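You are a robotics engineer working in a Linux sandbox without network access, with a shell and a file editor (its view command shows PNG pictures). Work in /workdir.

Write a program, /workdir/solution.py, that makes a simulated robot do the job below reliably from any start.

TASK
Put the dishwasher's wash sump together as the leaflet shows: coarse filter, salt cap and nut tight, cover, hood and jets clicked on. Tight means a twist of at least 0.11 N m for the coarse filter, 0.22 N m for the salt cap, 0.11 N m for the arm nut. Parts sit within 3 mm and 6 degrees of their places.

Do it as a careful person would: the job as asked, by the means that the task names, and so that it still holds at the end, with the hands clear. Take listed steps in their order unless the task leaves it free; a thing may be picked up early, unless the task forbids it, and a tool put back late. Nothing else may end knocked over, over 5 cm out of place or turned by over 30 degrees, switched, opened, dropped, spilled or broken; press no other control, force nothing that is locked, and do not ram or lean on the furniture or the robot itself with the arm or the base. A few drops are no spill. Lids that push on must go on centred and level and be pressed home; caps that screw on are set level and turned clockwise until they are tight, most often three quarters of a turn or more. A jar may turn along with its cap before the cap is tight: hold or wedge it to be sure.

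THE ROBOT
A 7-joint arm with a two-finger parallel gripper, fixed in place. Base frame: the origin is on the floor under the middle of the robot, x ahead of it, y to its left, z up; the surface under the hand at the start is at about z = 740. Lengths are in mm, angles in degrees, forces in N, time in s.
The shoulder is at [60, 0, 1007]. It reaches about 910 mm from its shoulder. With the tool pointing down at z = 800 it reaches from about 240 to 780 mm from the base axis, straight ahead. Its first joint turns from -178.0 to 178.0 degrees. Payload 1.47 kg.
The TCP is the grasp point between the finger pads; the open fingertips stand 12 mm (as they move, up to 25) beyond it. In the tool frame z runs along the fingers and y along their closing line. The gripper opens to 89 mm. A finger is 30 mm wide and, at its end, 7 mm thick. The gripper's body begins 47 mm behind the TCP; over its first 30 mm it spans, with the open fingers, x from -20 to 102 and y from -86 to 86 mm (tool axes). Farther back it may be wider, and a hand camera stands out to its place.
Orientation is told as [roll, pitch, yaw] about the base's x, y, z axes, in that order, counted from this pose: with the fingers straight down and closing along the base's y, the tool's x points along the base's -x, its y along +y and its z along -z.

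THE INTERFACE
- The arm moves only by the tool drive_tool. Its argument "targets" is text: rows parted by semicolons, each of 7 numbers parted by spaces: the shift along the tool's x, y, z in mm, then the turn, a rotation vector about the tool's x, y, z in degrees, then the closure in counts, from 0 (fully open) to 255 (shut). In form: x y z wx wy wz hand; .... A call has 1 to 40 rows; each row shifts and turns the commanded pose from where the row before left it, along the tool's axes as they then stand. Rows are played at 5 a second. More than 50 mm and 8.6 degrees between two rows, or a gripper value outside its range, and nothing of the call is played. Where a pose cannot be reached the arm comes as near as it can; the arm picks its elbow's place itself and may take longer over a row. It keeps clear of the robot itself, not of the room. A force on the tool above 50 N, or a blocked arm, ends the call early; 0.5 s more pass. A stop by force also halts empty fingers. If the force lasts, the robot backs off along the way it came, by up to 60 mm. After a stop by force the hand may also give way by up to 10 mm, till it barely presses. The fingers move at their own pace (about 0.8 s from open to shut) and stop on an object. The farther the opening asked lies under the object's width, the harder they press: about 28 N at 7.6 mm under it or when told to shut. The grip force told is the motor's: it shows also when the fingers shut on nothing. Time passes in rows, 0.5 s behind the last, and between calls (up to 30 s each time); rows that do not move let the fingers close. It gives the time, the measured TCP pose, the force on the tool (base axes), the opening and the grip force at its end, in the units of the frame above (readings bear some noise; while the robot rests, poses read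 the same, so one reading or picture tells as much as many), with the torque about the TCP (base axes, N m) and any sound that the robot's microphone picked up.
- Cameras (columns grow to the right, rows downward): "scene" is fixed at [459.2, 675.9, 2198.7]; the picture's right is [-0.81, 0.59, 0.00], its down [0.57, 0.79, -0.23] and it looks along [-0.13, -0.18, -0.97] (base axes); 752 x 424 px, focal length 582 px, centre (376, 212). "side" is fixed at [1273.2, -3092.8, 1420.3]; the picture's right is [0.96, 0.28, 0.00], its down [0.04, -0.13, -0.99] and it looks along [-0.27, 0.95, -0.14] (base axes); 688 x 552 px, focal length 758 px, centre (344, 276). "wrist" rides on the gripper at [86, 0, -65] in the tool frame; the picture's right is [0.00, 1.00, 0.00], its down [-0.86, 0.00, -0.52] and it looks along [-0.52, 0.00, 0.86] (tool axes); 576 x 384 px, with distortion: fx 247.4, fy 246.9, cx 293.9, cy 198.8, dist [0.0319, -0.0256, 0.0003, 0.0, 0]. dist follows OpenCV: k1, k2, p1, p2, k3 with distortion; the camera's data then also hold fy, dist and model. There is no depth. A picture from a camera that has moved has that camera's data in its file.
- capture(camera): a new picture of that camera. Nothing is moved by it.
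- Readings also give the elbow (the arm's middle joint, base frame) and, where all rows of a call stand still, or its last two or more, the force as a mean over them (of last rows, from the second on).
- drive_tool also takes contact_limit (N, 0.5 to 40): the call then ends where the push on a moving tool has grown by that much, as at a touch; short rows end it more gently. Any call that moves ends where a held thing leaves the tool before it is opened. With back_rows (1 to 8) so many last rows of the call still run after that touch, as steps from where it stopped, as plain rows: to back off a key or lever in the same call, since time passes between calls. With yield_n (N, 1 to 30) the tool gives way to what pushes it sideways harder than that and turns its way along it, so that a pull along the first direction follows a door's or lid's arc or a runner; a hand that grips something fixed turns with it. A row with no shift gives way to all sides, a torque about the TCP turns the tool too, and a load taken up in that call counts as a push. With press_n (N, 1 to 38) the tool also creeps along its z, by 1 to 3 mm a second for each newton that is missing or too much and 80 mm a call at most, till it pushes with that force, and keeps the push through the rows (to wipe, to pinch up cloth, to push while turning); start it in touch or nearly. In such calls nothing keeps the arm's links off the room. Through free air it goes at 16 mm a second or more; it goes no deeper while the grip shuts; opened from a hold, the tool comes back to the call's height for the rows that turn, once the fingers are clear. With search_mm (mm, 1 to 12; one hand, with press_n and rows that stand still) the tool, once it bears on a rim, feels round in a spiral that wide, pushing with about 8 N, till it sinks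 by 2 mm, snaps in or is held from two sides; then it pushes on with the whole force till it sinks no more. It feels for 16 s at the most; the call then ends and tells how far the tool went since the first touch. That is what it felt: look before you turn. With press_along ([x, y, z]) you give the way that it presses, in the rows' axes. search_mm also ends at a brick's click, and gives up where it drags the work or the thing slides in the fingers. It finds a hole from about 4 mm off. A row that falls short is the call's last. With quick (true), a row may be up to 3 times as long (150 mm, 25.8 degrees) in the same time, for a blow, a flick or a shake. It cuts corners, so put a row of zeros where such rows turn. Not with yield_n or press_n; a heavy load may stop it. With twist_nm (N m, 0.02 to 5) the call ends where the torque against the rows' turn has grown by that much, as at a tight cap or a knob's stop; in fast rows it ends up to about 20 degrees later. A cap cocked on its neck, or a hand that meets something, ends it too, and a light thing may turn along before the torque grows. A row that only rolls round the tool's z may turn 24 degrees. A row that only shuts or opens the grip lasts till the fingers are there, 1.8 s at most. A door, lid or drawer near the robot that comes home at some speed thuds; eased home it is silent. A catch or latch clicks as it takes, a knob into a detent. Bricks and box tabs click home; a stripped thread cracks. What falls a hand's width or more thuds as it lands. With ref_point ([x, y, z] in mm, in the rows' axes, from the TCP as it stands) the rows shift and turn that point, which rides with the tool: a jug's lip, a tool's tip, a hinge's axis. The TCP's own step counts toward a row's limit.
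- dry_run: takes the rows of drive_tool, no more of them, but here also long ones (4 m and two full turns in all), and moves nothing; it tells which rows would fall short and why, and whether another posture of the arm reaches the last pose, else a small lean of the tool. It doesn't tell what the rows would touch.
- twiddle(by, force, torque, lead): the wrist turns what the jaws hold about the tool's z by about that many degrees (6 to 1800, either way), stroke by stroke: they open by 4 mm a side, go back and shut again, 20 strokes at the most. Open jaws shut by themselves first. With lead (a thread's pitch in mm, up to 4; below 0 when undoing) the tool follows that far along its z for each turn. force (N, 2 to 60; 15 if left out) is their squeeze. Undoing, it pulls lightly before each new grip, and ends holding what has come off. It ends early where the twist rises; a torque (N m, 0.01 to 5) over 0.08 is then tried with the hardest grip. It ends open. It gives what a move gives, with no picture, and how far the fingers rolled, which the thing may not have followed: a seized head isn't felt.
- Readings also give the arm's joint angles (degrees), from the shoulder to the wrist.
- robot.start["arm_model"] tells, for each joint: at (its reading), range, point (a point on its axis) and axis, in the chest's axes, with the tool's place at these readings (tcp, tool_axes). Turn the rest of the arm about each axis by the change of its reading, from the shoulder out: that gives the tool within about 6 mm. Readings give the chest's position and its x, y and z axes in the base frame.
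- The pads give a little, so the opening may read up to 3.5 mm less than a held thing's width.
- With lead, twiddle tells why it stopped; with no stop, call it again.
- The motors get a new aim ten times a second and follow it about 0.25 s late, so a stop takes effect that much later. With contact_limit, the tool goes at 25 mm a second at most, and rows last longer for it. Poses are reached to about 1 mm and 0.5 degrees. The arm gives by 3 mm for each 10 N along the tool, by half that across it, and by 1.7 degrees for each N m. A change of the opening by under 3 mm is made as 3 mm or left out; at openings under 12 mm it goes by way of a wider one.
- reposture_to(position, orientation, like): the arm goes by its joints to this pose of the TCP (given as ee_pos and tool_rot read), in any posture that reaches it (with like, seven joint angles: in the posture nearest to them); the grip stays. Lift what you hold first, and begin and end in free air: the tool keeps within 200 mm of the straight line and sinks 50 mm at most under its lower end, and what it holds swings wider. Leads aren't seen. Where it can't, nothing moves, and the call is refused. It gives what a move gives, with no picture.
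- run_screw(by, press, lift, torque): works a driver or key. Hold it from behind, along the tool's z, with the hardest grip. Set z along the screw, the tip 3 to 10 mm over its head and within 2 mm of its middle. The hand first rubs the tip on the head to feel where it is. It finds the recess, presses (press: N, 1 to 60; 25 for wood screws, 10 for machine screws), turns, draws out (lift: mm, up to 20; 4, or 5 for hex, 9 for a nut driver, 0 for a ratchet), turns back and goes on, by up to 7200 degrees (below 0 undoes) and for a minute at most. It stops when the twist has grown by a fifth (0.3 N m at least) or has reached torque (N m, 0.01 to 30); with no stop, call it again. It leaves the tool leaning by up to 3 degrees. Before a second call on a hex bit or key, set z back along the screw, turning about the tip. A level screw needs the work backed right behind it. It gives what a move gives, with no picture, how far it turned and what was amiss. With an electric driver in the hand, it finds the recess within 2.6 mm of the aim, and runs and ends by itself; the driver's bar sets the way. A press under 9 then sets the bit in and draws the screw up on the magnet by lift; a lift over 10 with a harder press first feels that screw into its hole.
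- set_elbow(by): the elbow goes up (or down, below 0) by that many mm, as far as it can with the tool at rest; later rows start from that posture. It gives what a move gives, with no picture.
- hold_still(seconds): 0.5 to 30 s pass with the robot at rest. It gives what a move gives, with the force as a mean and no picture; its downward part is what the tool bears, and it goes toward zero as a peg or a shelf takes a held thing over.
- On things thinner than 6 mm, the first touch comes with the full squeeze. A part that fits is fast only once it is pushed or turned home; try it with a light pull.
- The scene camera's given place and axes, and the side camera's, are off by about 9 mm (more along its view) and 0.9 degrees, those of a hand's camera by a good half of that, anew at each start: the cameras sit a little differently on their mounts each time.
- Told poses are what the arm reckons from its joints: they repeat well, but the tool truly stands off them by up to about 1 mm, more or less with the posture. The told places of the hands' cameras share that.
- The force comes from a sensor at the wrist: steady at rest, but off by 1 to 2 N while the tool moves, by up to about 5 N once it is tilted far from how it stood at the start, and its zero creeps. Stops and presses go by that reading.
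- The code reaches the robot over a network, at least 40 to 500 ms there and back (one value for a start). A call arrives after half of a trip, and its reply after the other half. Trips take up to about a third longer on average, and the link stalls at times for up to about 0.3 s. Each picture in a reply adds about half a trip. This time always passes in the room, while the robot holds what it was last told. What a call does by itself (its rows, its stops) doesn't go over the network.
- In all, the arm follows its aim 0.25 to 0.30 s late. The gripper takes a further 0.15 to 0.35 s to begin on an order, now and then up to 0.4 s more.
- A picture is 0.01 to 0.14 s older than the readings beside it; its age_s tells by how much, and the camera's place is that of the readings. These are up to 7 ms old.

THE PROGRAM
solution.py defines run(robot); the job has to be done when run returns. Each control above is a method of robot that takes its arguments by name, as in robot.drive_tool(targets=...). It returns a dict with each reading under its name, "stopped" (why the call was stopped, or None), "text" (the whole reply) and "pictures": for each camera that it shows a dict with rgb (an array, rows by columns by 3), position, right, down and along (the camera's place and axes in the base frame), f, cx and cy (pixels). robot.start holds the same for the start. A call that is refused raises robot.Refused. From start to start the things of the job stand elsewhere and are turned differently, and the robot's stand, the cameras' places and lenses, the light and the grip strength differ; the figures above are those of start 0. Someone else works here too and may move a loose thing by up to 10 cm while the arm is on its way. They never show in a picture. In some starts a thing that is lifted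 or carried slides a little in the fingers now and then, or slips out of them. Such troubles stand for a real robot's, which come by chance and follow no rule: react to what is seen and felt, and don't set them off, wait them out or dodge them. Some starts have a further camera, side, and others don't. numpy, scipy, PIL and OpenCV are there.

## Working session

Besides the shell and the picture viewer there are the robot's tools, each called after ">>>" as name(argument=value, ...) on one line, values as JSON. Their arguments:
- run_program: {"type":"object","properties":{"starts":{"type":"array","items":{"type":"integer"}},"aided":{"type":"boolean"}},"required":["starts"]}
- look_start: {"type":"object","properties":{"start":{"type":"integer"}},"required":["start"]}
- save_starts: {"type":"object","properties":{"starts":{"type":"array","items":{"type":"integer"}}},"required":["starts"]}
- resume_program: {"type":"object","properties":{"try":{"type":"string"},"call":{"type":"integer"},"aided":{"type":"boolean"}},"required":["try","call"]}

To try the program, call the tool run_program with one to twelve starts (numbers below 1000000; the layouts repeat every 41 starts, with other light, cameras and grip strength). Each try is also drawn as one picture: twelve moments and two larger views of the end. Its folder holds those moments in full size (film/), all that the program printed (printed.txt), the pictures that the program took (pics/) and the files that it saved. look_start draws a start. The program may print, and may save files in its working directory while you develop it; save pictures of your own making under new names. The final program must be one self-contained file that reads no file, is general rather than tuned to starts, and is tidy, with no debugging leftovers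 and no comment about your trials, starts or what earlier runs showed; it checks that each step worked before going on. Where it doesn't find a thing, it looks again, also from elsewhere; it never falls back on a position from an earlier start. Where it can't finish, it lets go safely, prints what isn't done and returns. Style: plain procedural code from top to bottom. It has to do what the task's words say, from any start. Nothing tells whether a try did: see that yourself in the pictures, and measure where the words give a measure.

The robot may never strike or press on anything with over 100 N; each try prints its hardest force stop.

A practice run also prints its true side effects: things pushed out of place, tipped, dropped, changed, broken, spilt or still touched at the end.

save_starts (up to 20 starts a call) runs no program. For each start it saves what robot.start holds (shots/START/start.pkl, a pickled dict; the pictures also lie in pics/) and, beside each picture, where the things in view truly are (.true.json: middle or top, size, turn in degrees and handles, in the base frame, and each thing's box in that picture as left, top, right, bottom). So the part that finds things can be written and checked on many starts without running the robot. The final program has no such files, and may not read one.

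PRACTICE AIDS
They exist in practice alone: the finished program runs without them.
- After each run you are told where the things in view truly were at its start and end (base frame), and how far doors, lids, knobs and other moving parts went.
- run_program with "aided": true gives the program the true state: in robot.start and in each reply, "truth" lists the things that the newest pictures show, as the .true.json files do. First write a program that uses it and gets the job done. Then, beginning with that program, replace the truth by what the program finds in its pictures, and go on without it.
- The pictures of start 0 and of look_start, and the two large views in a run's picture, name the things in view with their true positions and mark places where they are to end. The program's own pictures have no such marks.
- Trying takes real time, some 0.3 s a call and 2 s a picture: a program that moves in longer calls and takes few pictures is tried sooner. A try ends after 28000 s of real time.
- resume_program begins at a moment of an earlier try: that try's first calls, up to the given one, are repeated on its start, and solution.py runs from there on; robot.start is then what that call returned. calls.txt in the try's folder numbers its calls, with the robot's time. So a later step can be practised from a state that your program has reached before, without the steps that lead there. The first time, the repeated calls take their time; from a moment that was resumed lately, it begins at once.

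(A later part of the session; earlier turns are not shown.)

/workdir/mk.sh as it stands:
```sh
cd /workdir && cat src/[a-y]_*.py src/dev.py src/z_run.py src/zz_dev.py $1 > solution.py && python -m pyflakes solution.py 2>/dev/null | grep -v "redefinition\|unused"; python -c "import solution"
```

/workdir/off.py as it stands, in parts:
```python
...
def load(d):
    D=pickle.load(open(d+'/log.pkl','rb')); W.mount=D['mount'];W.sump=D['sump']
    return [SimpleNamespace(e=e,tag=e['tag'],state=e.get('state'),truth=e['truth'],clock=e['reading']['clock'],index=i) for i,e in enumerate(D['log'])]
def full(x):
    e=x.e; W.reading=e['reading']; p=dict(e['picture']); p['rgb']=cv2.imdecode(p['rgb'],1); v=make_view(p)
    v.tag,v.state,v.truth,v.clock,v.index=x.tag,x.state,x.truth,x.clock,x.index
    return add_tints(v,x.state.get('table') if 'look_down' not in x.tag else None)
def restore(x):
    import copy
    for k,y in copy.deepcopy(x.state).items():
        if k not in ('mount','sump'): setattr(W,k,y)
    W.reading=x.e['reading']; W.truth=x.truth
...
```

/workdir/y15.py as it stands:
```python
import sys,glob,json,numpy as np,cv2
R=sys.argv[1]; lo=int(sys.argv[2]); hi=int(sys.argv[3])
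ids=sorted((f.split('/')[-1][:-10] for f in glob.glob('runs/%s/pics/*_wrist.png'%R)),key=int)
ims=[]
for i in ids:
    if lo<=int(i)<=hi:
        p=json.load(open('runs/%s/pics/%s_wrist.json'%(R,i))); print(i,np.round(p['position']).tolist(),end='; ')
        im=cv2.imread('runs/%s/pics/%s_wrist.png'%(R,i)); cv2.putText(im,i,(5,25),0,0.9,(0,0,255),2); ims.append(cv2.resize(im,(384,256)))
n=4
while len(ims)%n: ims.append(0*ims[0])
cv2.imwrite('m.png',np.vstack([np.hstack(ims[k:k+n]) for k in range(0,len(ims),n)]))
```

View /workdir/m.png

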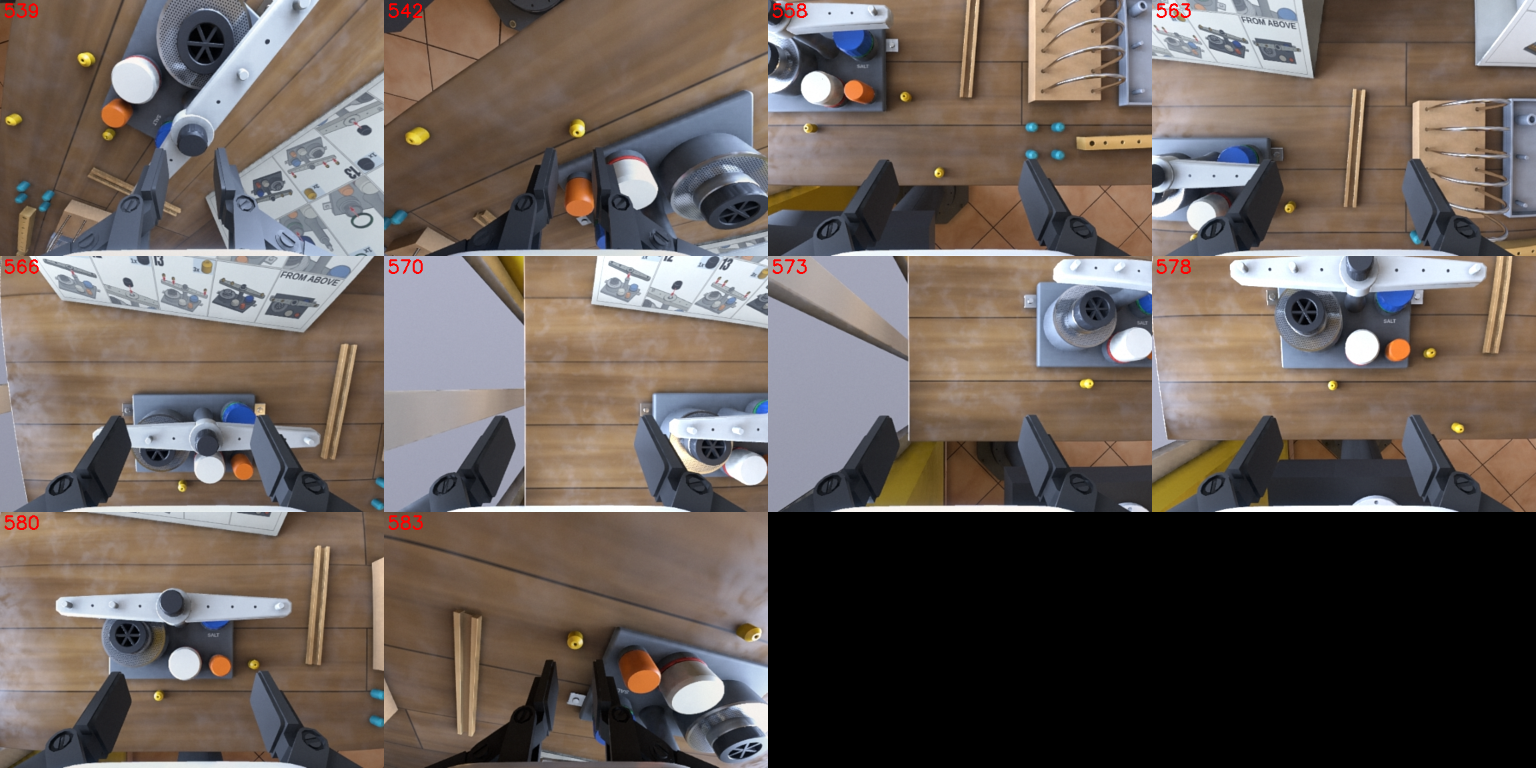

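>>> run_program(starts=[131,132,133,134,135,136,137,138,139,140])

```text
start 131: the program ran to its end; ended at 1648 s after 876 calls; force stops 0; side effects: none; picture: runs/048_start131/film.png
truly, at the start (base frame, mm): fine filter middle [421.0, 445.0, 763.0], turned -81.0 degrees; filter plate middle [72.0, 507.0, 749.0], turned -37.0 degrees; pump impeller middle [327.0, 589.0, 757.0], turned -126.0 degrees; pump seal middle [586.0, 292.0, 751.0], turned -55.0 degrees; salt seal middle [517.0, 243.0, 751.0], turned -55.0 degrees; bearing ring middle [455.0, 200.0, 751.0], turned -55.0 degrees; spray arm middle [215.0, 314.0, 752.0], turned -42.0 degrees; coarse filter middle [218.0, 613.0, 764.0], turned 10.0 degrees; pump cover middle [112.0, 605.0, 753.0], turned -138.0 degrees; valve hood middle [390.0, 126.0, 754.0], turned 168.0 degrees; salt cap middle [679.0, 344.0, 750.0], turned 15.0 degrees; arm nut middle [385.0, 205.0, 749.0], turned 90.0 degrees; spray jet middle [320.0, 133.0, 748.0], turned -173.0 degrees; spray jet middle [574.0, 217.0, 748.0], turned 131.0 degrees; spray jet middle [457.0, 269.0, 748.0], turned 37.0 degrees; plate hoop middle [585.0, 62.0, 798.0], turned 45.0 degrees
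truly, at the end (base frame, mm): fine filter middle [275.0, 436.0, 775.0], turned 38.0 degrees; filter plate middle [275.0, 436.0, 788.0], turned -66.0 degrees; pump impeller middle [301.0, 348.0, 769.0], turned -156.0 degrees; pump seal middle [530.0, 361.0, 742.0], turned 10.0 degrees; check valve middle [338.0, 305.0, 768.0], turned -84.0 degrees; salt seal middle [517.0, 243.0, 751.0], turned -54.0 degrees; bearing ring middle [455.0, 199.0, 751.0], turned -54.0 degrees; spray arm middle [215.0, 314.0, 752.0], turned -42.0 degrees; coarse filter middle [275.0, 436.0, 786.0], turned 6.0 degrees; pump cover middle [112.0, 605.0, 753.0], turned -138.0 degrees; valve hood middle [390.0, 126.0, 754.0], turned 168.0 degrees; salt cap middle [679.0, 344.0, 750.0], turned 15.0 degrees; arm nut middle [385.0, 205.0, 749.0], turned 90.0 degrees; spray jet middle [320.0, 133.0, 748.0], turned -173.0 degrees; spray jet middle [574.0, 217.0, 748.0], turned 131.0 degrees; spray jet middle [457.0, 269.0, 748.0], turned 37.0 degrees
The coarse filter is tight: 0.19 N m after 354 degrees.
Trying again: the fingers missed the pump seal.
Trying again: the fingers missed the pump seal.
Trying again: the fingers missed the pump seal.
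Trying again: the fingers missed the pump seal.
Trying again: the fingers missed the pump seal.
Trying again: the fingers missed the pump seal.
Trying again: the fingers missed the pump seal.
Trying again: the fingers missed the pump seal.
Trying again: the fingers missed the pump seal.
Trying again: the fingers missed the pump seal.
Trying again: the fingers missed the pump seal.
Stopped: the fingers missed the pump seal. Not fitted: pump seal, valve hood, pump cover, salt seal, salt cap, bearing ring, spray arm, arm nut, spray jet, spray jet, spray jet.

start 132: the program ran to its end; ended at 976 s after 600 calls; force stops 0; side effects: none; picture: runs/048_start132/film.png
truly, at the start (base frame, mm): fine filter middle [153.0, 734.0, 763.0], turned 26.0 degrees; filter plate middle [133.0, 572.0, 749.0], turned -22.0 degrees; pump impeller middle [214.0, 689.0, 757.0], turned -121.0 degrees; pump seal middle [568.0, 344.0, 751.0], turned -51.0 degrees; check valve middle [425.0, 317.0, 756.0], turned 165.0 degrees; salt seal middle [502.0, 290.0, 751.0], turned -51.0 degrees; bearing ring middle [444.0, 243.0, 751.0], turned -51.0 degrees; spray arm middle [257.0, 339.0, 752.0], turned -50.0 degrees; coarse filter middle [279.0, 639.0, 764.0], turned 99.0 degrees; pump cover middle [46.0, 647.0, 753.0], turned 122.0 degrees; valve hood middle [678.0, 444.0, 754.0], turned 38.0 degrees; salt cap middle [494.0, 444.0, 750.0], turned -133.0 degrees; arm nut middle [394.0, 194.0, 749.0], turned -38.0 degrees; spray jet middle [468.0, 170.0, 748.0], turned -138.0 degrees; spray jet middle [228.0, 279.0, 748.0], turned -158.0 degrees; spray jet middle [381.0, 328.0, 748.0], turned -178.0 degrees
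truly, at the end (base frame, mm): fine filter middle [275.0, 507.0, 775.0], turned 109.0 degrees; filter plate middle [275.0, 507.0, 788.0], turned -35.0 degrees; pump impeller middle [302.0, 418.0, 769.0], turned -152.0 degrees; pump seal middle [301.0, 418.0, 764.0], turned -3.0 degrees; check valve middle [338.0, 376.0, 768.0], turned -31.0 degrees; salt seal middle [393.0, 443.0, 768.0], turned -24.0 degrees; bearing ring middle [350.0, 481.0, 826.0], turned -47.0 degrees; spray arm middle [350.0, 481.0, 840.0], turned -43.0 degrees; coarse filter middle [275.0, 507.0, 786.0], turned 110.0 degrees; pump cover middle [301.0, 419.0, 779.0], turned 72.0 degrees; valve hood middle [339.0, 375.0, 775.0], turned 79.0 degrees; salt cap middle [394.0, 442.0, 780.0], turned -114.0 degrees; arm nut middle [349.0, 481.0, 856.0], turned 34.0 degrees; spray jet middle [297.0, 530.0, 852.0], turned 65.0 degrees; spray jet middle [444.0, 394.0, 852.0], turned 170.0 degrees; spray jet middle [256.0, 568.0, 852.0], turned -177.0 degrees
The coarse filter is tight: 0.19 N m after 352 degrees.
The salt cap is tight: 0.37 N m after 728 degrees.
The arm nut is tight: 0.18 N m after 2153 degrees.
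The sump is put together.

start 133: the program ran to its end; ended at 1171 s after 691 calls; force stops 0; side effects: none; picture: runs/048_start133/film.png
truly, at the start (base frame, mm): fine filter middle [311.0, 670.0, 763.0], turned 37.0 degrees; filter plate middle [128.0, 529.0, 749.0], turned -46.0 degrees; pump impeller middle [68.0, 592.0, 757.0], turned 63.0 degrees; pump seal middle [575.0, 359.0, 751.0], turned -31.0 degrees; check valve middle [547.0, 445.0, 756.0], turned 147.0 degrees; salt seal middle [530.0, 286.0, 751.0], turned -31.0 degrees; bearing ring middle [491.0, 222.0, 751.0], turned -31.0 degrees; spray arm middle [297.0, 383.0, 752.0], turned -50.0 degrees; coarse filter middle [227.0, 630.0, 764.0], turned -167.0 degrees; pump cover middle [169.0, 694.0, 753.0], turned -57.0 degrees; valve hood middle [777.0, 423.0, 754.0], turned 66.0 degrees; salt cap middle [610.0, 256.0, 750.0], turned -134.0 degrees; arm nut middle [555.0, 183.0, 749.0], turned -88.0 degrees; spray jet middle [471.0, 142.0, 748.0], turned 38.0 degrees; spray jet middle [428.0, 201.0, 748.0], turned -103.0 degrees; spray jet middle [384.0, 224.0, 748.0], turned -78.0 degrees
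truly, at the end (base frame, mm): fine filter middle [345.0, 507.0, 775.0], turned 133.0 degrees; filter plate middle [346.0, 508.0, 788.0], turned -21.0 degrees; pump impeller middle [372.0, 418.0, 769.0], turned 29.0 degrees; pump seal middle [371.0, 418.0, 764.0], turned -1.0 degrees; salt seal middle [464.0, 443.0, 768.0], turned -23.0 degrees; spray arm middle [420.0, 481.0, 840.0], turned -45.0 degrees; coarse filter middle [346.0, 507.0, 786.0], turned -170.0 degrees; pump cover middle [372.0, 419.0, 779.0], turned -88.0 degrees; valve hood middle [409.0, 375.0, 775.0], turned 87.0 degrees; salt cap middle [465.0, 442.0, 780.0], turned 123.0 degrees; arm nut middle [420.0, 481.0, 856.0], turned -25.0 degrees; spray jet middle [369.0, 531.0, 852.0], turned -114.0 degrees; spray jet middle [511.0, 391.0, 852.0], turned -117.0 degrees; spray jet middle [329.0, 570.0, 852.0], turned -56.0 degrees; ring rest middle [535.0, 293.0, 744.0], turned -32.0 degrees; prong tip middle [542.0, 92.0, 749.0], turned -45.0 degrees
Trying again: the filter plate slipped out of the fingers.
The coarse filter is tight: 0.19 N m after 354 degrees.
Trying again: the valve hood slipped out of the fingers.
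The salt cap is tight: 0.48 N m after 725 degrees.
The arm nut is tight: 0.18 N m after 2150 degrees.
The sump is put together.

start 134: the program ran to its end; ended at 1196 s after 665 calls; force stops 0; side effects: none; picture: runs/048_start134/film.png
truly, at the start (base frame, mm): fine filter middle [247.0, 706.0, 763.0], turned 79.0 degrees; filter plate middle [27.0, 524.0, 749.0], turned 85.0 degrees; pump impeller middle [126.0, 383.0, 757.0], turned -146.0 degrees; pump seal middle [649.0, 417.0, 751.0], turned -58.0 degrees; check valve middle [505.0, 257.0, 756.0], turned 49.0 degrees; salt seal middle [577.0, 373.0, 751.0], turned -58.0 degrees; bearing ring middle [513.0, 333.0, 751.0], turned -58.0 degrees; spray arm middle [230.0, 374.0, 752.0], turned -40.0 degrees; coarse filter middle [208.0, 630.0, 764.0], turned 129.0 degrees; pump cover middle [122.0, 650.0, 753.0], turned -49.0 degrees; valve hood middle [325.0, 664.0, 754.0], turned -86.0 degrees; salt cap middle [396.0, 206.0, 750.0], turned -41.0 degrees; arm nut middle [574.0, 262.0, 749.0], turned -6.0 degrees; spray jet middle [465.0, 179.0, 748.0], turned -158.0 degrees; spray jet middle [443.0, 297.0, 748.0], turned 58.0 degrees; spray jet middle [391.0, 528.0, 748.0], turned -57.0 degrees
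truly, at the end (base frame, mm): fine filter middle [275.0, 507.0, 775.0], turned 168.0 degrees; filter plate middle [275.0, 507.0, 788.0], turned 62.0 degrees; pump impeller middle [301.0, 419.0, 769.0], turned 179.0 degrees; pump seal middle [301.0, 418.0, 764.0], turned 179.0 degrees; spray arm middle [349.0, 481.0, 840.0], turned -45.0 degrees; coarse filter middle [275.0, 507.0, 786.0], turned 134.0 degrees; pump cover middle [301.0, 419.0, 779.0], turned 162.0 degrees; valve hood middle [339.0, 375.0, 775.0], turned -79.0 degrees; salt cap middle [394.0, 442.0, 780.0], turned -11.0 degrees; arm nut middle [349.0, 481.0, 856.0], turned 33.0 degrees; spray jet middle [298.0, 531.0, 852.0], turned 45.0 degrees; spray jet middle [440.0, 391.0, 852.0], turned 24.0 degrees; spray jet middle [258.0, 571.0, 852.0], turned 18.0 degrees; ring rest middle [582.0, 375.0, 744.0], turned -58.0 degrees; prong tip middle [506.0, 127.0, 749.0], turned -45.0 degrees; prong tip middle [471.0, 92.0, 749.0], turned -45.0 degrees
The coarse filter is tight: 0.19 N m after 352 degrees.
Trying again: the pump cover is not where it was.
The salt cap is tight: 0.55 N m after 725 degrees.
The arm nut is tight: 0.19 N m after 2163 degrees.
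The sump is put together.

start 135: the program ran to its end; ended at 997 s after 629 calls; force stops 0; side effects: none; picture: runs/048_start135/film.png
truly, at the start (base frame, mm): fine filter middle [209.0, 592.0, 763.0], turned 48.0 degrees; filter plate middle [129.0, 520.0, 749.0], turned -53.0 degrees; pump impeller middle [123.0, 650.0, 757.0], turned -168.0 degrees; pump seal middle [618.0, 330.0, 751.0], turned -63.0 degrees; check valve middle [470.0, 323.0, 756.0], turned 40.0 degrees; salt seal middle [542.0, 291.0, 751.0], turned -63.0 degrees; bearing ring middle [475.0, 257.0, 751.0], turned -63.0 degrees; spray arm middle [248.0, 324.0, 752.0], turned -38.0 degrees; coarse filter middle [344.0, 603.0, 764.0], turned 80.0 degrees; pump cover middle [270.0, 667.0, 753.0], turned 73.0 degrees; valve hood middle [457.0, 184.0, 754.0], turned 129.0 degrees; salt cap middle [546.0, 434.0, 750.0], turned -120.0 degrees; arm nut middle [470.0, 94.0, 749.0], turned 71.0 degrees; spray jet middle [409.0, 143.0, 748.0], turned 101.0 degrees; spray jet middle [626.0, 229.0, 748.0], turned 84.0 degrees; spray jet middle [665.0, 387.0, 748.0], turned -128.0 degrees
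truly, at the end (base frame, mm): fine filter middle [310.0, 471.0, 775.0], turned 142.0 degrees; filter plate middle [311.0, 471.0, 788.0], turned -76.0 degrees; pump impeller middle [336.0, 383.0, 769.0], turned 162.0 degrees; spray arm middle [385.0, 445.0, 840.0], turned -43.0 degrees; coarse filter middle [310.0, 472.0, 786.0], turned 88.0 degrees; pump cover middle [337.0, 383.0, 779.0], turned 31.0 degrees; valve hood middle [374.0, 340.0, 775.0], turned 170.0 degrees; salt cap middle [429.0, 407.0, 780.0], turned -97.0 degrees; arm nut middle [385.0, 445.0, 856.0], turned 157.0 degrees; spray jet middle [333.0, 495.0, 852.0], turned -66.0 degrees; spray jet middle [478.0, 357.0, 852.0], turned 89.0 degrees; spray jet middle [292.0, 533.0, 852.0], turned -85.0 degrees; ring rest middle [544.0, 293.0, 744.0], turned -63.0 degrees; sump leaflet middle [557.0, 651.0, 873.0], turned -46.0 degrees
The coarse filter is tight: 0.18 N m after 351 degrees.
The salt cap is tight: 0.34 N m after 729 degrees.
The arm nut is tight: 0.20 N m after 2158 degrees.
The sump is put together.

start 136: the program ran to its end; ended at 1146 s after 621 calls; force stops 0; side effects: none; picture: runs/048_start136/film.png
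truly, at the start (base frame, mm): fine filter middle [307.0, 568.0, 763.0], turned -105.0 degrees; filter plate middle [69.0, 533.0, 749.0], turned -30.0 degrees; pump impeller middle [406.0, 275.0, 757.0], turned -139.0 degrees; pump seal middle [558.0, 268.0, 751.0], turned -41.0 degrees; check valve middle [571.0, 369.0, 756.0], turned -132.0 degrees; salt seal middle [502.0, 204.0, 751.0], turned -41.0 degrees; bearing ring middle [452.0, 148.0, 751.0], turned -41.0 degrees; spray arm middle [218.0, 296.0, 752.0], turned -45.0 degrees; coarse filter middle [306.0, 744.0, 764.0], turned -43.0 degrees; pump cover middle [166.0, 636.0, 753.0], turned 52.0 degrees; valve hood middle [618.0, 230.0, 754.0], turned -145.0 degrees; salt cap middle [477.0, 311.0, 750.0], turned -48.0 degrees; arm nut middle [361.0, 169.0, 749.0], turned -8.0 degrees; spray jet middle [244.0, 201.0, 748.0], turned -158.0 degrees; spray jet middle [375.0, 90.0, 748.0], turned -54.0 degrees; spray jet middle [419.0, 206.0, 748.0], turned -162.0 degrees
truly, at the end (base frame, mm): filter plate middle [275.0, 436.0, 788.0], turned -59.0 degrees; pump seal middle [302.0, 348.0, 764.0], turned -4.0 degrees; spray arm middle [350.0, 410.0, 840.0], turned -44.0 degrees; coarse filter middle [275.0, 436.0, 786.0], turned 41.0 degrees; pump cover middle [301.0, 348.0, 779.0], turned 2.0 degrees; valve hood middle [339.0, 305.0, 775.0], turned 28.0 degrees; salt cap middle [394.0, 371.0, 780.0], turned -61.0 degrees; arm nut middle [349.0, 410.0, 856.0], turned 65.0 degrees; spray jet middle [258.0, 499.0, 852.0], turned -140.0 degrees; spray jet middle [298.0, 460.0, 852.0], turned 157.0 degrees; spray jet middle [442.0, 321.0, 852.0], turned -166.0 degrees; ring rest middle [505.0, 208.0, 744.0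], turned -41.0 degrees; sump leaflet middle [559.0, 585.0, 873.0], turned -51.0 degrees
The coarse filter is tight: 0.19 N m after 354 degrees.
The salt cap is tight: 0.41 N m after 725 degrees.
The arm nut is tight: 0.19 N m after 2154 degrees.
The sump is put together.

start 137: the program ran to its end; ended at 1150 s after 646 calls; force stops 0; side effects: none; picture: runs/048_start137/film.png
truly, at the start (base frame, mm): fine filter middle [550.0, 289.0, 763.0], turned 94.0 degrees; filter plate middle [353.0, 270.0, 749.0], turned 89.0 degrees; pump impeller middle [581.0, -1.0, 757.0], turned -76.0 degrees; pump seal middle [537.0, -235.0, 751.0], turned -98.0 degrees; check valve middle [264.0, 46.0, 756.0], turned 141.0 degrees; salt seal middle [452.0, -224.0, 751.0], turned -98.0 degrees; bearing ring middle [378.0, -214.0, 751.0], turned -98.0 degrees; spray arm middle [324.0, -4.0, 752.0], turned 86.0 degrees; coarse filter middle [496.0, 181.0, 764.0], turned -75.0 degrees; pump cover middle [646.0, 302.0, 753.0], turned -24.0 degrees; valve hood middle [395.0, -152.0, 754.0], turned -39.0 degrees; salt cap middle [582.0, -94.0, 750.0], turned 178.0 degrees; arm nut middle [517.0, -313.0, 749.0], turned 17.0 degrees; spray jet middle [609.0, -311.0, 748.0], turned 17.0 degrees; spray jet middle [262.0, -141.0, 748.0], turned 3.0 degrees
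truly, at the end (base frame, mm): fine filter middle [453.0, 64.0, 775.0], turned 169.0 degrees; filter plate middle [454.0, 63.0, 788.0], turned 51.0 degrees; pump impeller middle [409.0, -17.0, 769.0], turned -96.0 degrees; pump seal middle [409.0, -17.0, 764.0], turned -97.0 degrees; spray arm middle [487.0, -7.0, 840.0], turned -88.0 degrees; coarse filter middle [453.0, 64.0, 786.0], turned -79.0 degrees; pump cover middle [409.0, -17.0, 779.0], turned -57.0 degrees; valve hood middle [405.0, -74.0, 775.0], turned -4.0 degrees; salt cap middle [491.0, -66.0, 780.0], turned -112.0 degrees; arm nut middle [487.0, -7.0, 856.0], turned 81.0 degrees; spray jet middle [491.0, -135.0, 852.0], turned 8.0 degrees; spray jet middle [484.0, 121.0, 852.0], turned -62.0 degrees; spray jet middle [485.0, 65.0, 852.0], turned -159.0 degrees; sump leaflet middle [744.0, -1.0, 873.0], turned -93.0 degrees; ring rest middle [457.0, -224.0, 744.0], turned -97.0 degrees
The coarse filter is tight: 0.18 N m after 351 degrees.
Trying again: the check valve is not where it was.
The salt cap is tight: 0.36 N m after 729 degrees.
The arm nut is tight: 0.18 N m after 2148 degrees.
The sump is put together.

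start 138: the program ran to its end; ended at 1071 s after 678 calls; force stops 0; side effects: none; picture: runs/048_start138/film.png
truly, at the start (base frame, mm): fine filter middle [152.0, 628.0, 763.0], turned -130.0 degrees; filter plate middle [110.0, 475.0, 749.0], turned 110.0 degrees; pump impeller middle [258.0, 618.0, 757.0], turned -161.0 degrees; pump seal middle [664.0, 313.0, 751.0], turned -27.0 degrees; check valve middle [542.0, 434.0, 756.0], turned 141.0 degrees; salt seal middle [625.0, 238.0, 751.0], turned -27.0 degrees; bearing ring middle [590.0, 171.0, 751.0], turned -27.0 degrees; spray arm middle [264.0, 298.0, 752.0], turned -45.0 degrees; coarse filter middle [315.0, 560.0, 764.0], turned -177.0 degrees; pump cover middle [216.0, 540.0, 753.0], turned 127.0 degrees; valve hood middle [476.0, 473.0, 754.0], turned 65.0 degrees; salt cap middle [574.0, 355.0, 750.0], turned -48.0 degrees; arm nut middle [421.0, 152.0, 749.0], turned -52.0 degrees; spray jet middle [459.0, 252.0, 748.0], turned 40.0 degrees
truly, at the end (base frame, mm): fine filter middle [345.0, 436.0, 775.0], turned -178.0 degrees; filter plate middle [345.0, 436.0, 788.0], turned 86.0 degrees; spray arm middle [420.0, 410.0, 840.0], turned -44.0 degrees; coarse filter middle [346.0, 436.0, 786.0], turned -171.0 degrees; pump cover middle [372.0, 348.0, 779.0], turned 83.0 degrees; valve hood middle [409.0, 305.0, 775.0], turned -8.0 degrees; salt cap middle [465.0, 371.0, 780.0], turned -29.0 degrees; arm nut middle [420.0, 410.0, 856.0], turned 16.0 degrees; spray jet middle [368.0, 460.0, 852.0], turned 42.0 degrees; spray jet middle [513.0, 321.0, 852.0], turned 33.0 degrees; spray jet middle [328.0, 498.0, 852.0], turned -68.0 degrees; ring rest middle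 [627.0, 243.0, 744.0], turned -27.0 degrees; sump leaflet middle [579.0, 643.0, 873.0], turned -30.0 degrees
Trying again: the fine filter slipped out of the fingers.
The coarse filter is tight: 0.21 N m after 354 degrees.
The salt cap is tight: 0.40 N m after 725 degrees.
The arm nut is tight: 0.20 N m after 2155 degrees.
The sump is put together.

start 139: the program ran to its end; ended at 1296 s after 721 calls; force stops 0; side effects: none; picture: runs/048_start139/film.png
truly, at the start (base frame, mm): fine filter middle [540.0, 277.0, 763.0], turned -167.0 degrees; filter plate middle [330.0, 285.0, 749.0], turned 75.0 degrees; pump impeller middle [430.0, 256.0, 757.0], turned -114.0 degrees; pump seal middle [585.0, -171.0, 751.0], turned -93.0 degrees; check valve middle [545.0, 71.0, 756.0], turned 108.0 degrees; salt seal middle [500.0, -167.0, 751.0], turned -93.0 degrees; bearing ring middle [425.0, -163.0, 751.0], turned -93.0 degrees; spray arm middle [313.0, 55.0, 752.0], turned -90.0 degrees; coarse filter middle [554.0, 164.0, 764.0], turned 54.0 degrees; pump cover middle [516.0, 354.0, 753.0], turned -112.0 degrees; valve hood middle [344.0, -215.0, 754.0], turned 52.0 degrees; salt cap middle [435.0, -245.0, 750.0], turned -17.0 degrees; arm nut middle [401.0, -105.0, 749.0], turned -164.0 degrees; spray jet middle [263.0, -111.0, 748.0], turned 36.0 degrees; spray jet middle [360.0, -59.0, 748.0], turned -49.0 degrees; plate hoop middle [408.0, -370.0, 798.0], turned 0.0 degrees
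truly, at the end (base frame, mm): fine filter middle [453.0, 114.0, 775.0], turned -83.0 degrees; filter plate middle [454.0, 115.0, 788.0], turned 44.0 degrees; pump seal middle [409.0, 33.0, 764.0], turned -72.0 degrees; spray arm middle [487.0, 43.0, 840.0], turned -89.0 degrees; coarse filter middle [453.0, 114.0, 786.0], turned 60.0 degrees; pump cover middle [409.0, 33.0, 779.0], turned -155.0 degrees; valve hood middle [405.0, -24.0, 775.0], turned 107.0 degrees; salt cap middle [491.0, -16.0, 780.0], turned -106.0 degrees; arm nut middle [487.0, 43.0, 856.0], turned -123.0 degrees; spray jet middle [486.0, 115.0, 852.0], turned -122.0 degrees; spray jet middle [486.0, 171.0, 852.0], turned -35.0 degrees; spray jet middle [488.0, -85.0, 852.0], turned -167.0 degrees; sump leaflet middle [756.0, 78.0, 873.0], turned -81.0 degrees; ring rest middle [507.0, -168.0, 744.0], turned -93.0 degrees
The coarse filter is tight: 0.20 N m after 355 degrees.
Trying again: the check valve does not go in.
Trying again: the pump seal slipped out of the fingers.
The salt cap is tight: 0.42 N m after 726 degrees.
The arm nut is tight: 0.19 N m after 2158 degrees.
The sump is put together.

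start 140: the program ran to its end; ended at 1231 s after 621 calls; force stops 0; side effects: none; picture: runs/048_start140/film.png
truly, at the start (base frame, mm): fine filter middle [365.0, 656.0, 763.0], turned -170.0 degrees; filter plate middle [98.0, 586.0, 749.0], turned 28.0 degrees; pump impeller middle [236.0, 558.0, 757.0], turned 179.0 degrees; pump seal middle [639.0, 363.0, 751.0], turned -45.0 degrees; check valve middle [550.0, 528.0, 756.0], turned -139.0 degrees; salt seal middle [578.0, 303.0, 751.0], turned -45.0 degrees; bearing ring middle [525.0, 250.0, 751.0], turned -45.0 degrees; spray arm middle [250.0, 370.0, 752.0], turned -46.0 degrees; coarse filter middle [323.0, 786.0, 764.0], turned 8.0 degrees; pump cover middle [180.0, 659.0, 753.0], turned 69.0 degrees; valve hood middle [522.0, 351.0, 754.0], turned -147.0 degrees; salt cap middle [619.0, 241.0, 750.0], turned 146.0 degrees; arm nut middle [471.0, 319.0, 749.0], turned 6.0 degrees; spray jet middle [286.0, 424.0, 748.0], turned -7.0 degrees; spray jet middle [421.0, 278.0, 748.0], turned -178.0 degrees; spray jet middle [481.0, 211.0, 748.0], turned -55.0 degrees
truly, at the end (base frame, mm): fine filter middle [346.0, 507.0, 775.0], turned -71.0 degrees; filter plate middle [346.0, 506.0, 788.0], turned -5.0 degrees; pump seal middle [372.0, 418.0, 764.0], turned -175.0 degrees; salt seal middle [464.0, 442.0, 768.0], turned 27.0 degrees; spray arm middle [420.0, 480.0, 840.0], turned -45.0 degrees; coarse filter middle [346.0, 507.0, 786.0], turned 99.0 degrees; pump cover middle [372.0, 419.0, 779.0], turned 20.0 degrees; valve hood middle [409.0, 375.0, 775.0], turned -121.0 degrees; salt cap middle [465.0, 442.0, 780.0], turned 4.0 degrees; arm nut middle [420.0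, 481.0, 856.0], turned -67.0 degrees; spray jet middle [330.0, 571.0, 852.0], turned -93.0 degrees; spray jet middle [370.0, 532.0, 852.0], turned 10.0 degrees; spray jet middle [510.0, 389.0, 852.0], turned 2.0 degrees; ring rest middle [581.0, 306.0, 744.0], turned -45.0 degrees
The coarse filter is tight: 0.19 N m after 353 degrees.
The salt cap is tight: 0.63 N m after 729 degrees.
The arm nut is tight: 0.18 N m after 2150 degrees.
The sump is put together.
```

```bash
cd /workdir; python y15.py 048_start131 270 420; ls e*.py; cat src/dev.py src/zz_dev.py
```

```text
278 [414.0, 144.0, 1040.0]; 281 [580.0, 311.0, 1037.0]; 284 [403.0, 488.0, 1038.0]; 287 [200.0, 638.0, 1040.0]; 290 [60.0, 497.0, 1040.0]; 294 [237.0, 320.0, 1039.0]; 297 [361.0, 389.0, 1038.0]; 299 [560.0, 290.0, 932.0]; 315 [414.0, 144.0, 1040.0]; 317 [580.0, 312.0, 1037.0]; 320 [403.0, 487.0, 1038.0]; 323 [201.0, 639.0, 1040.0]; 327 [60.0, 496.0, 1040.0]; 330 [237.0, 320.0, 1040.0]; 333 [361.0, 389.0, 1037.0]; 335 [537.0, 212.0, 899.0]; 337 [703.0, 259.0, 898.0]; 341 [656.0, 425.0, 899.0]; 345 [580.0, 277.0, 932.0]; 362 [414.0, 145.0, 1040.0]; 365 [581.0, 311.0, 1037.0]; 368 [403.0, 488.0, 1037.0]; 371 [201.0, 638.0, 1040.0]; 374 [60.0, 496.0, 1039.0]; 377 [237.0, 320.0, 1040.0]; 381 [362.0, 389.0, 1037.0]; 383 [536.0, 212.0, 892.0]; 385 [702.0, 258.0, 892.0]; 388 [656.0, 426.0, 893.0]; 391 [503.0, 208.0, 898.0]; 393 [667.0, 259.0, 899.0]; 397 [616.0, 424.0, 898.0]; 400 [550.0, 184.0, 880.0]; 404 [718.0, 221.0, 880.0]; 407 [682.0, 391.0, 880.0]; 411 [576.0, 276.0, 932.0]; e20.py
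e21.py
e30.py
e31.py
e33.py
e40.py
e41.py
e42.py
ed.py

import pickle
LOG = []
np.set_printoptions(suppress=True, legacy='1.25')
NOTES=[]
def say(*a,end='\n'): NOTES.append(' '.join(map(str,a))+end)
def note(*a):
    say('[%.0f]' % W.reading['clock'], *a)
    if a[0] in ('FAILED',): print(NOTES[-1][:110].strip())
def miss(thing):
    T=[t for t in getattr(W,'truth',None) or [] if t['name'].replace('pump imp','imp')==thing.kind]
    if not T: return ''
    t=min(T,key=lambda t:np.linalg.norm(t['centre']-middle(thing)))
    c=middle(thing)+(3*UP if thing.kind=='spray arm' else 0)
    return 'TRUE%s t%s'%((np.array(t['centre'])-c).round(1),t['tilt'])+(' y%.0f'%wrap(t['yaw']+180-W.sump[3]) if thing.kind=='spray arm' else '')
def look():
    r = W.robot.capture(camera="wrist")
    v = make_view(r["pictures"]["wrist"])
    W.truth = r.get('truth')
    p=dict(r["pictures"]["wrist"]); p['rgb']=cv2.imencode('.png',p['rgb'])[1]
    import sys, copy
    LOG.append(dict(picture=p, reading={k:W.reading[k] for k in ('ee_pos','tool_rot','width','clock','joint angles')}, truth=r.get('truth'), tag=getattr(W,'tag','')+' '+sys._getframe(1).f_code.co_name,
        state=copy.deepcopy({k:[SimpleNamespace(kind=t.kind,foot=t.foot,axes=t.axes) for t in x] if k in ('loose','fitted') else x for k,x in vars(W).items() if k not in ('robot','reading','truth','first_views')})))
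    v.index = len(LOG)-1
    return v
def dump(**kw):
    open('notes.txt','w').write(''.join(NOTES))
    pickle.dump(dict(log=LOG, mount=W.mount, sump=getattr(W,'sump',None), **kw), open('log.pkl','wb'))
def begin(robot):
    W.robot, W.reading, W.closure, W.mount, W.tag = robot, robot.start, 0, np.zeros(6), ''
    W.position, W.axes = measured_pose()
    LOG.clear(); NOTES.clear()


true_run = run
def run(robot):
    LOG.clear(); NOTES.clear(); W.tag = ''
    try:
        true_run(robot)
        note("END", len(W.fitted)); look()
    except Exception:
        import traceback
        say(traceback.format_exc()); print("CRASH", traceback.format_exc()[-200:])
    finally:
        dump()
```

View /workdir/m.png

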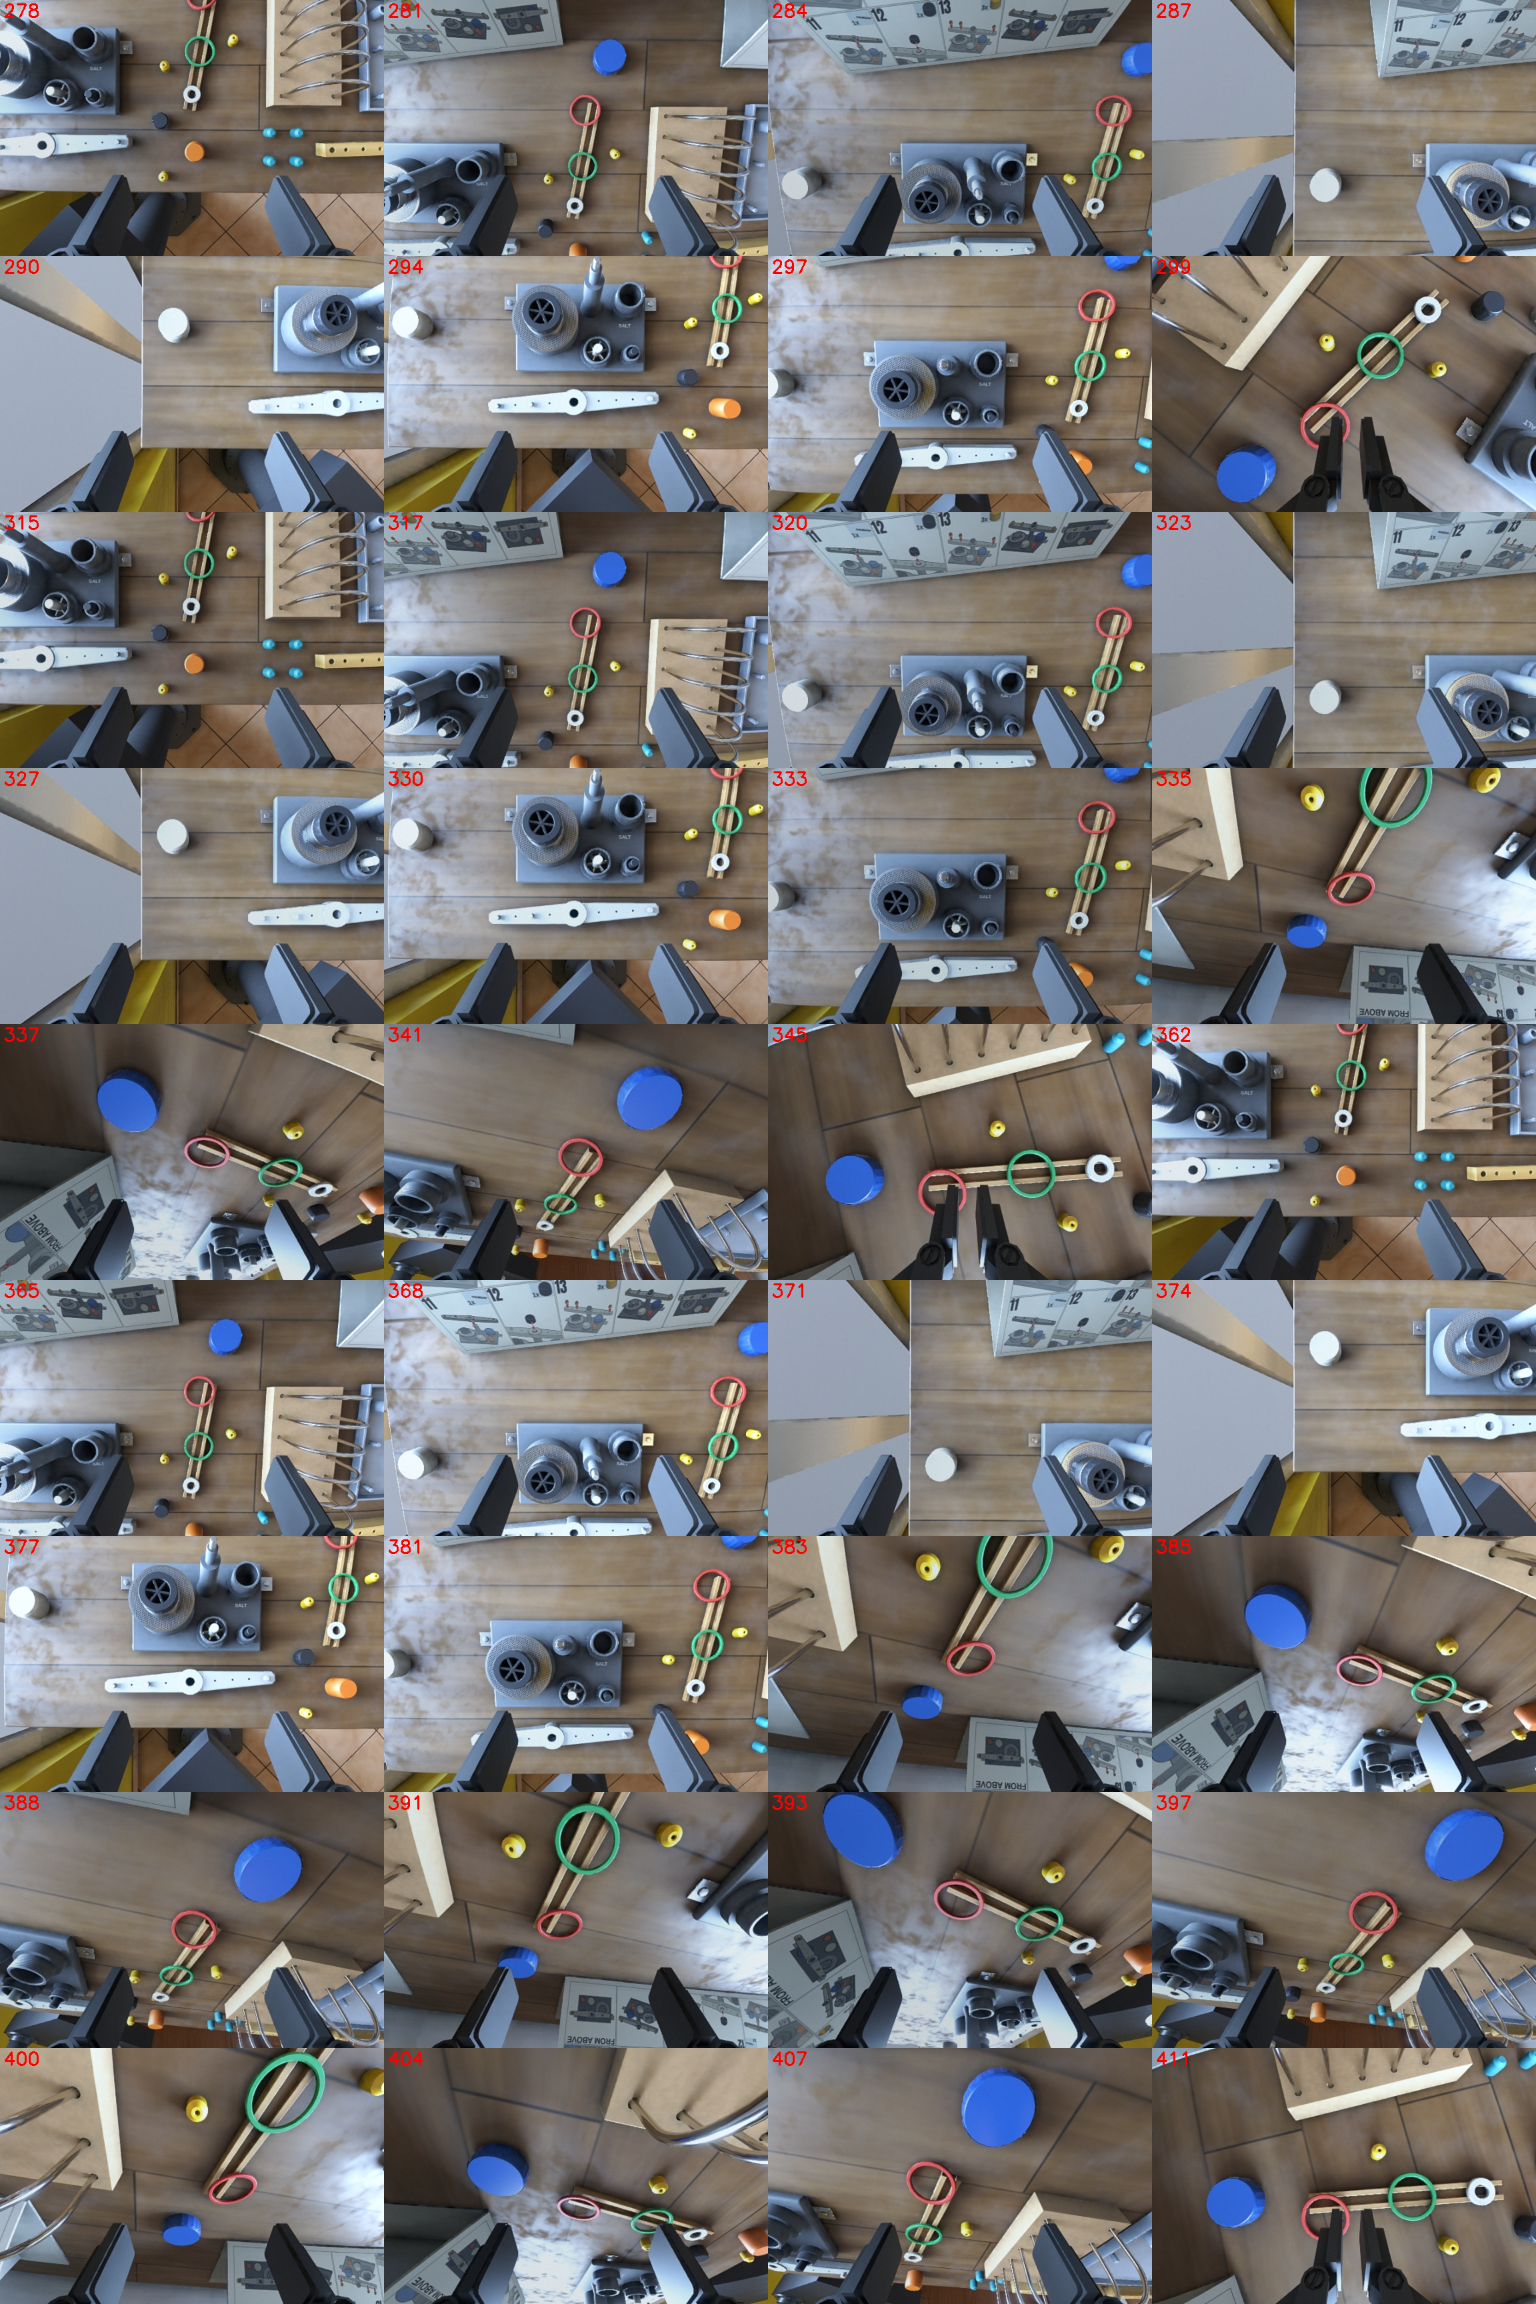

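```bash
cd /workdir; cat > e43.py <<'E'
STEPS = [STEPS[5], STEPS[8]]
TRIES = 2
E
sh mk.sh e43.py; grep -ah "in hand" runs/0[34]*/notes.txt | awk '{for(i=1;i<=NF;i++) if($i=="tilt") print $(i+2)}' | awk '$1<8' | sort -n | uniq -c | tr '\n' ';'; grep -ah "\] width" runs/0[34]*/notes.txt | awk '{print $3}' | sort -n | uniq -c | tr '\n' ';'
```

```text
     22 3.5;     11 3.6;     34 3.8;     72 3.9;    149 4.0;     88 4.1;      2 4.2;     15 4.3;     43 4.4;     24 4.5;      4 4.6;      2 4.7;     30 0.0;      1 12.9;      1 47.2;
```

>>> run_program(starts=[131])

```text
start 131: the program ran to its end; ended at 217 s after 106 calls; force stops 0; side effects: none; picture: runs/049_start131/film.png
truly, at the start (base frame, mm): fine filter middle [421.0, 445.0, 763.0], turned -81.0 degrees; filter plate middle [72.0, 507.0, 749.0], turned -37.0 degrees; pump impeller middle [327.0, 589.0, 757.0], turned -126.0 degrees; pump seal middle [586.0, 292.0, 751.0], turned -55.0 degrees; salt seal middle [517.0, 243.0, 751.0], turned -55.0 degrees; bearing ring middle [455.0, 200.0, 751.0], turned -55.0 degrees; spray arm middle [215.0, 314.0, 752.0], turned -42.0 degrees; coarse filter middle [218.0, 613.0, 764.0], turned 10.0 degrees; pump cover middle [112.0, 605.0, 753.0], turned -138.0 degrees; valve hood middle [390.0, 126.0, 754.0], turned 168.0 degrees; salt cap middle [679.0, 344.0, 750.0], turned 15.0 degrees; arm nut middle [385.0, 205.0, 749.0], turned 90.0 degrees; spray jet middle [320.0, 133.0, 748.0], turned -173.0 degrees; spray jet middle [574.0, 217.0, 748.0], turned 131.0 degrees; spray jet middle [457.0, 269.0, 748.0], turned 37.0 degrees; plate hoop middle [585.0, 62.0, 798.0], turned 45.0 degrees
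truly, at the end (base frame, mm): fine filter middle [421.0, 445.0, 763.0], turned -81.0 degrees; filter plate middle [72.0, 507.0, 749.0], turned -37.0 degrees; pump impeller middle [327.0, 589.0, 757.0], turned -126.0 degrees; pump seal middle [590.0, 306.0, 749.0], turned -15.0 degrees; check valve middle [147.0, 296.0, 756.0], turned 140.0 degrees; salt seal middle [518.0, 243.0, 751.0], turned -55.0 degrees; bearing ring middle [456.0, 200.0, 751.0], turned -55.0 degrees; spray arm middle [215.0, 314.0, 752.0], turned -42.0 degrees; coarse filter middle [218.0, 613.0, 764.0], turned 10.0 degrees; pump cover middle [112.0, 605.0, 753.0], turned -138.0 degrees; valve hood middle [390.0, 126.0, 754.0], turned 168.0 degrees; salt cap middle [679.0, 344.0, 750.0], turned 15.0 degrees; arm nut middle [385.0, 205.0, 749.0], turned 90.0 degrees; spray jet middle [320.0, 133.0, 748.0], turned -173.0 degrees; spray jet middle [574.0, 217.0, 748.0], turned 131.0 degrees; spray jet middle [457.0, 269.0, 748.0], turned 37.0 degrees
Trying again: the fingers missed the pump seal.
Stopped: the fingers missed the pump seal. Not fitted: pump seal, salt seal.
```

```bash
cd /workdir; cat runs/049_start131/notes.txt | cut -c1-220; cat > y16.py <<'E'
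exec(open('off.py').read())
L=load('runs/049_start131'); ims=[]
for x in L:
    if 'locate' in x.tag:
        restore(x); v=full(x); print(x.tag,x.e['reading']); cv2.imwrite('m%d.png'%len(ims),cv2.resize(v.rgb[130:384,180:420,::-1],None,fx=3,fy=3,interpolation=cv2.INTER_CUBIC)); ims.append(1)
E
python y16.py
```

```text
[5] sump score (0.43344527, array([270., 526., 740.,  62.]))
[10] sump score (0.43344527, array([270., 526., 740.,  62.]))
[16] sump score (0.8046657, array([312., 396., 740.,  46.]))
[72] sump [313.05 397.81 739.99  45.19] mount [ 0.15 -0.39  0.24 -3.21 -3.13  1.52] agreement 0.6118055555555556
[106] leaflet (217.5, -13.0, 7.0) [('impeller', [144.0, 125.0, 0.0], 0.41)] 16
[106] pick pump seal [ 117. -267.    9.] tilt 0 heading -146 lean 35 cost 1 width 4
[139] sight pump seal 0.75 
[147] width 0.0
[149] LOST the fingers missed the pump seal
[193] rails [  35.1 -253.5    0. ] -10.7 0.5
[193] missing ['pump seal'] set()
[193] pick pump seal [ 130. -262.    9.] tilt 0 heading -105 lean 35 cost 1 width 4
[200] sight pump seal 0.73 
[208] width 0.0
[209] LOST the fingers missed the pump seal
[217] END 0
pump seal locate {'ee_pos': [561.3, 306.3, 830.7], 'tool_rot': [0.2, 34.9, 79.3], 'width': 12.8, 'clock': 139.3, 'joint angles': [38.2, 57.8, 4.5, 53.1, -24.3, 97.8, 145.2]}
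pump seal locate {'ee_pos': [562.7, 300.5, 830.2], 'tool_rot': [0.2, 35.0, 120.2], 'width': 12.5, 'clock': 199.5, 'joint angles': [36.9, 37.5, 7.3, 90.9, -42.1, 67.8, 125.1]}
```

```bash
cd /workdir; awk '$2>135 && $2<152' runs/049_start131/calls.txt; cat e20.py | head -40; cat e41.py
```

```text
62 139.3 s drive_tool
63 139.7 s capture
64 141.1 s drive_tool
65 144.1 s drive_tool
66 145.9 s drive_tool
67 147.3 s drive_tool
68 148.8 s drive_tool
69 150.8 s drive_tool
def run(robot):
    begin(robot); W.heard=''; W.closure=counts(58)
    def rep(t): print(t,(measured_pose()[0]-W.position).round(2),np.round(np.subtract(heading_and_lean(measured_pose()[1]),heading_and_lean(W.axes)),2),np.round(W.reading['joint angles'],1) if t[0]=='*' else '')
    def hold(): W.reading=robot.hold_still(seconds=1.0); rep('   hold')
    rep('*start'); hold(); hold()
    for d in ([0,.5,0],[0,.5,0],[0,.5,0],[0,-.5,0],[0,-.5,0],[0,-.5,0],[.5,0,0],[-.5,0,0],[0,0,20],[0,0,-20],[0,20,0],[0,-20,0]):
        move(W.position+d); rep('*%s'%d); hold()
    move([453,14,880],115,0); rep('*far'); hold(); hold()
    move([453,14,860],step=2); rep('*down'); hold()
    reposture([453,14,860],115,0); rep('*repo'); hold()
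    move([453,14,880],step=2); rep('*up'); hold()
    move([405,-124,900],-110,0); rep('*far'); hold(); hold()
    move([405,-124,860],step=2); rep('*down'); hold()
    print(robot.dry_run(targets='0 0 -20 0 0 0 100; 600 0 0 0 0 0 100; 0 0 0 0 90 0 100'))

true_back = search_back
def search_back():
    far = "salt cap" in missing_kinds()
    kept = W.loose
    if not far: W.loose = [t for t in W.loose if in_sump(t.foot)[0] < 200 and t.kind not in ("salt cap", "arm nut", "impeller", "check valve")]
    true_back()
    if not far: W.loose = kept
    W.far = far
true_carry = carry_out
def carry_out(*step):
    if W.far: true_carry(*step)
STEPS = STEPS[9:10]
```

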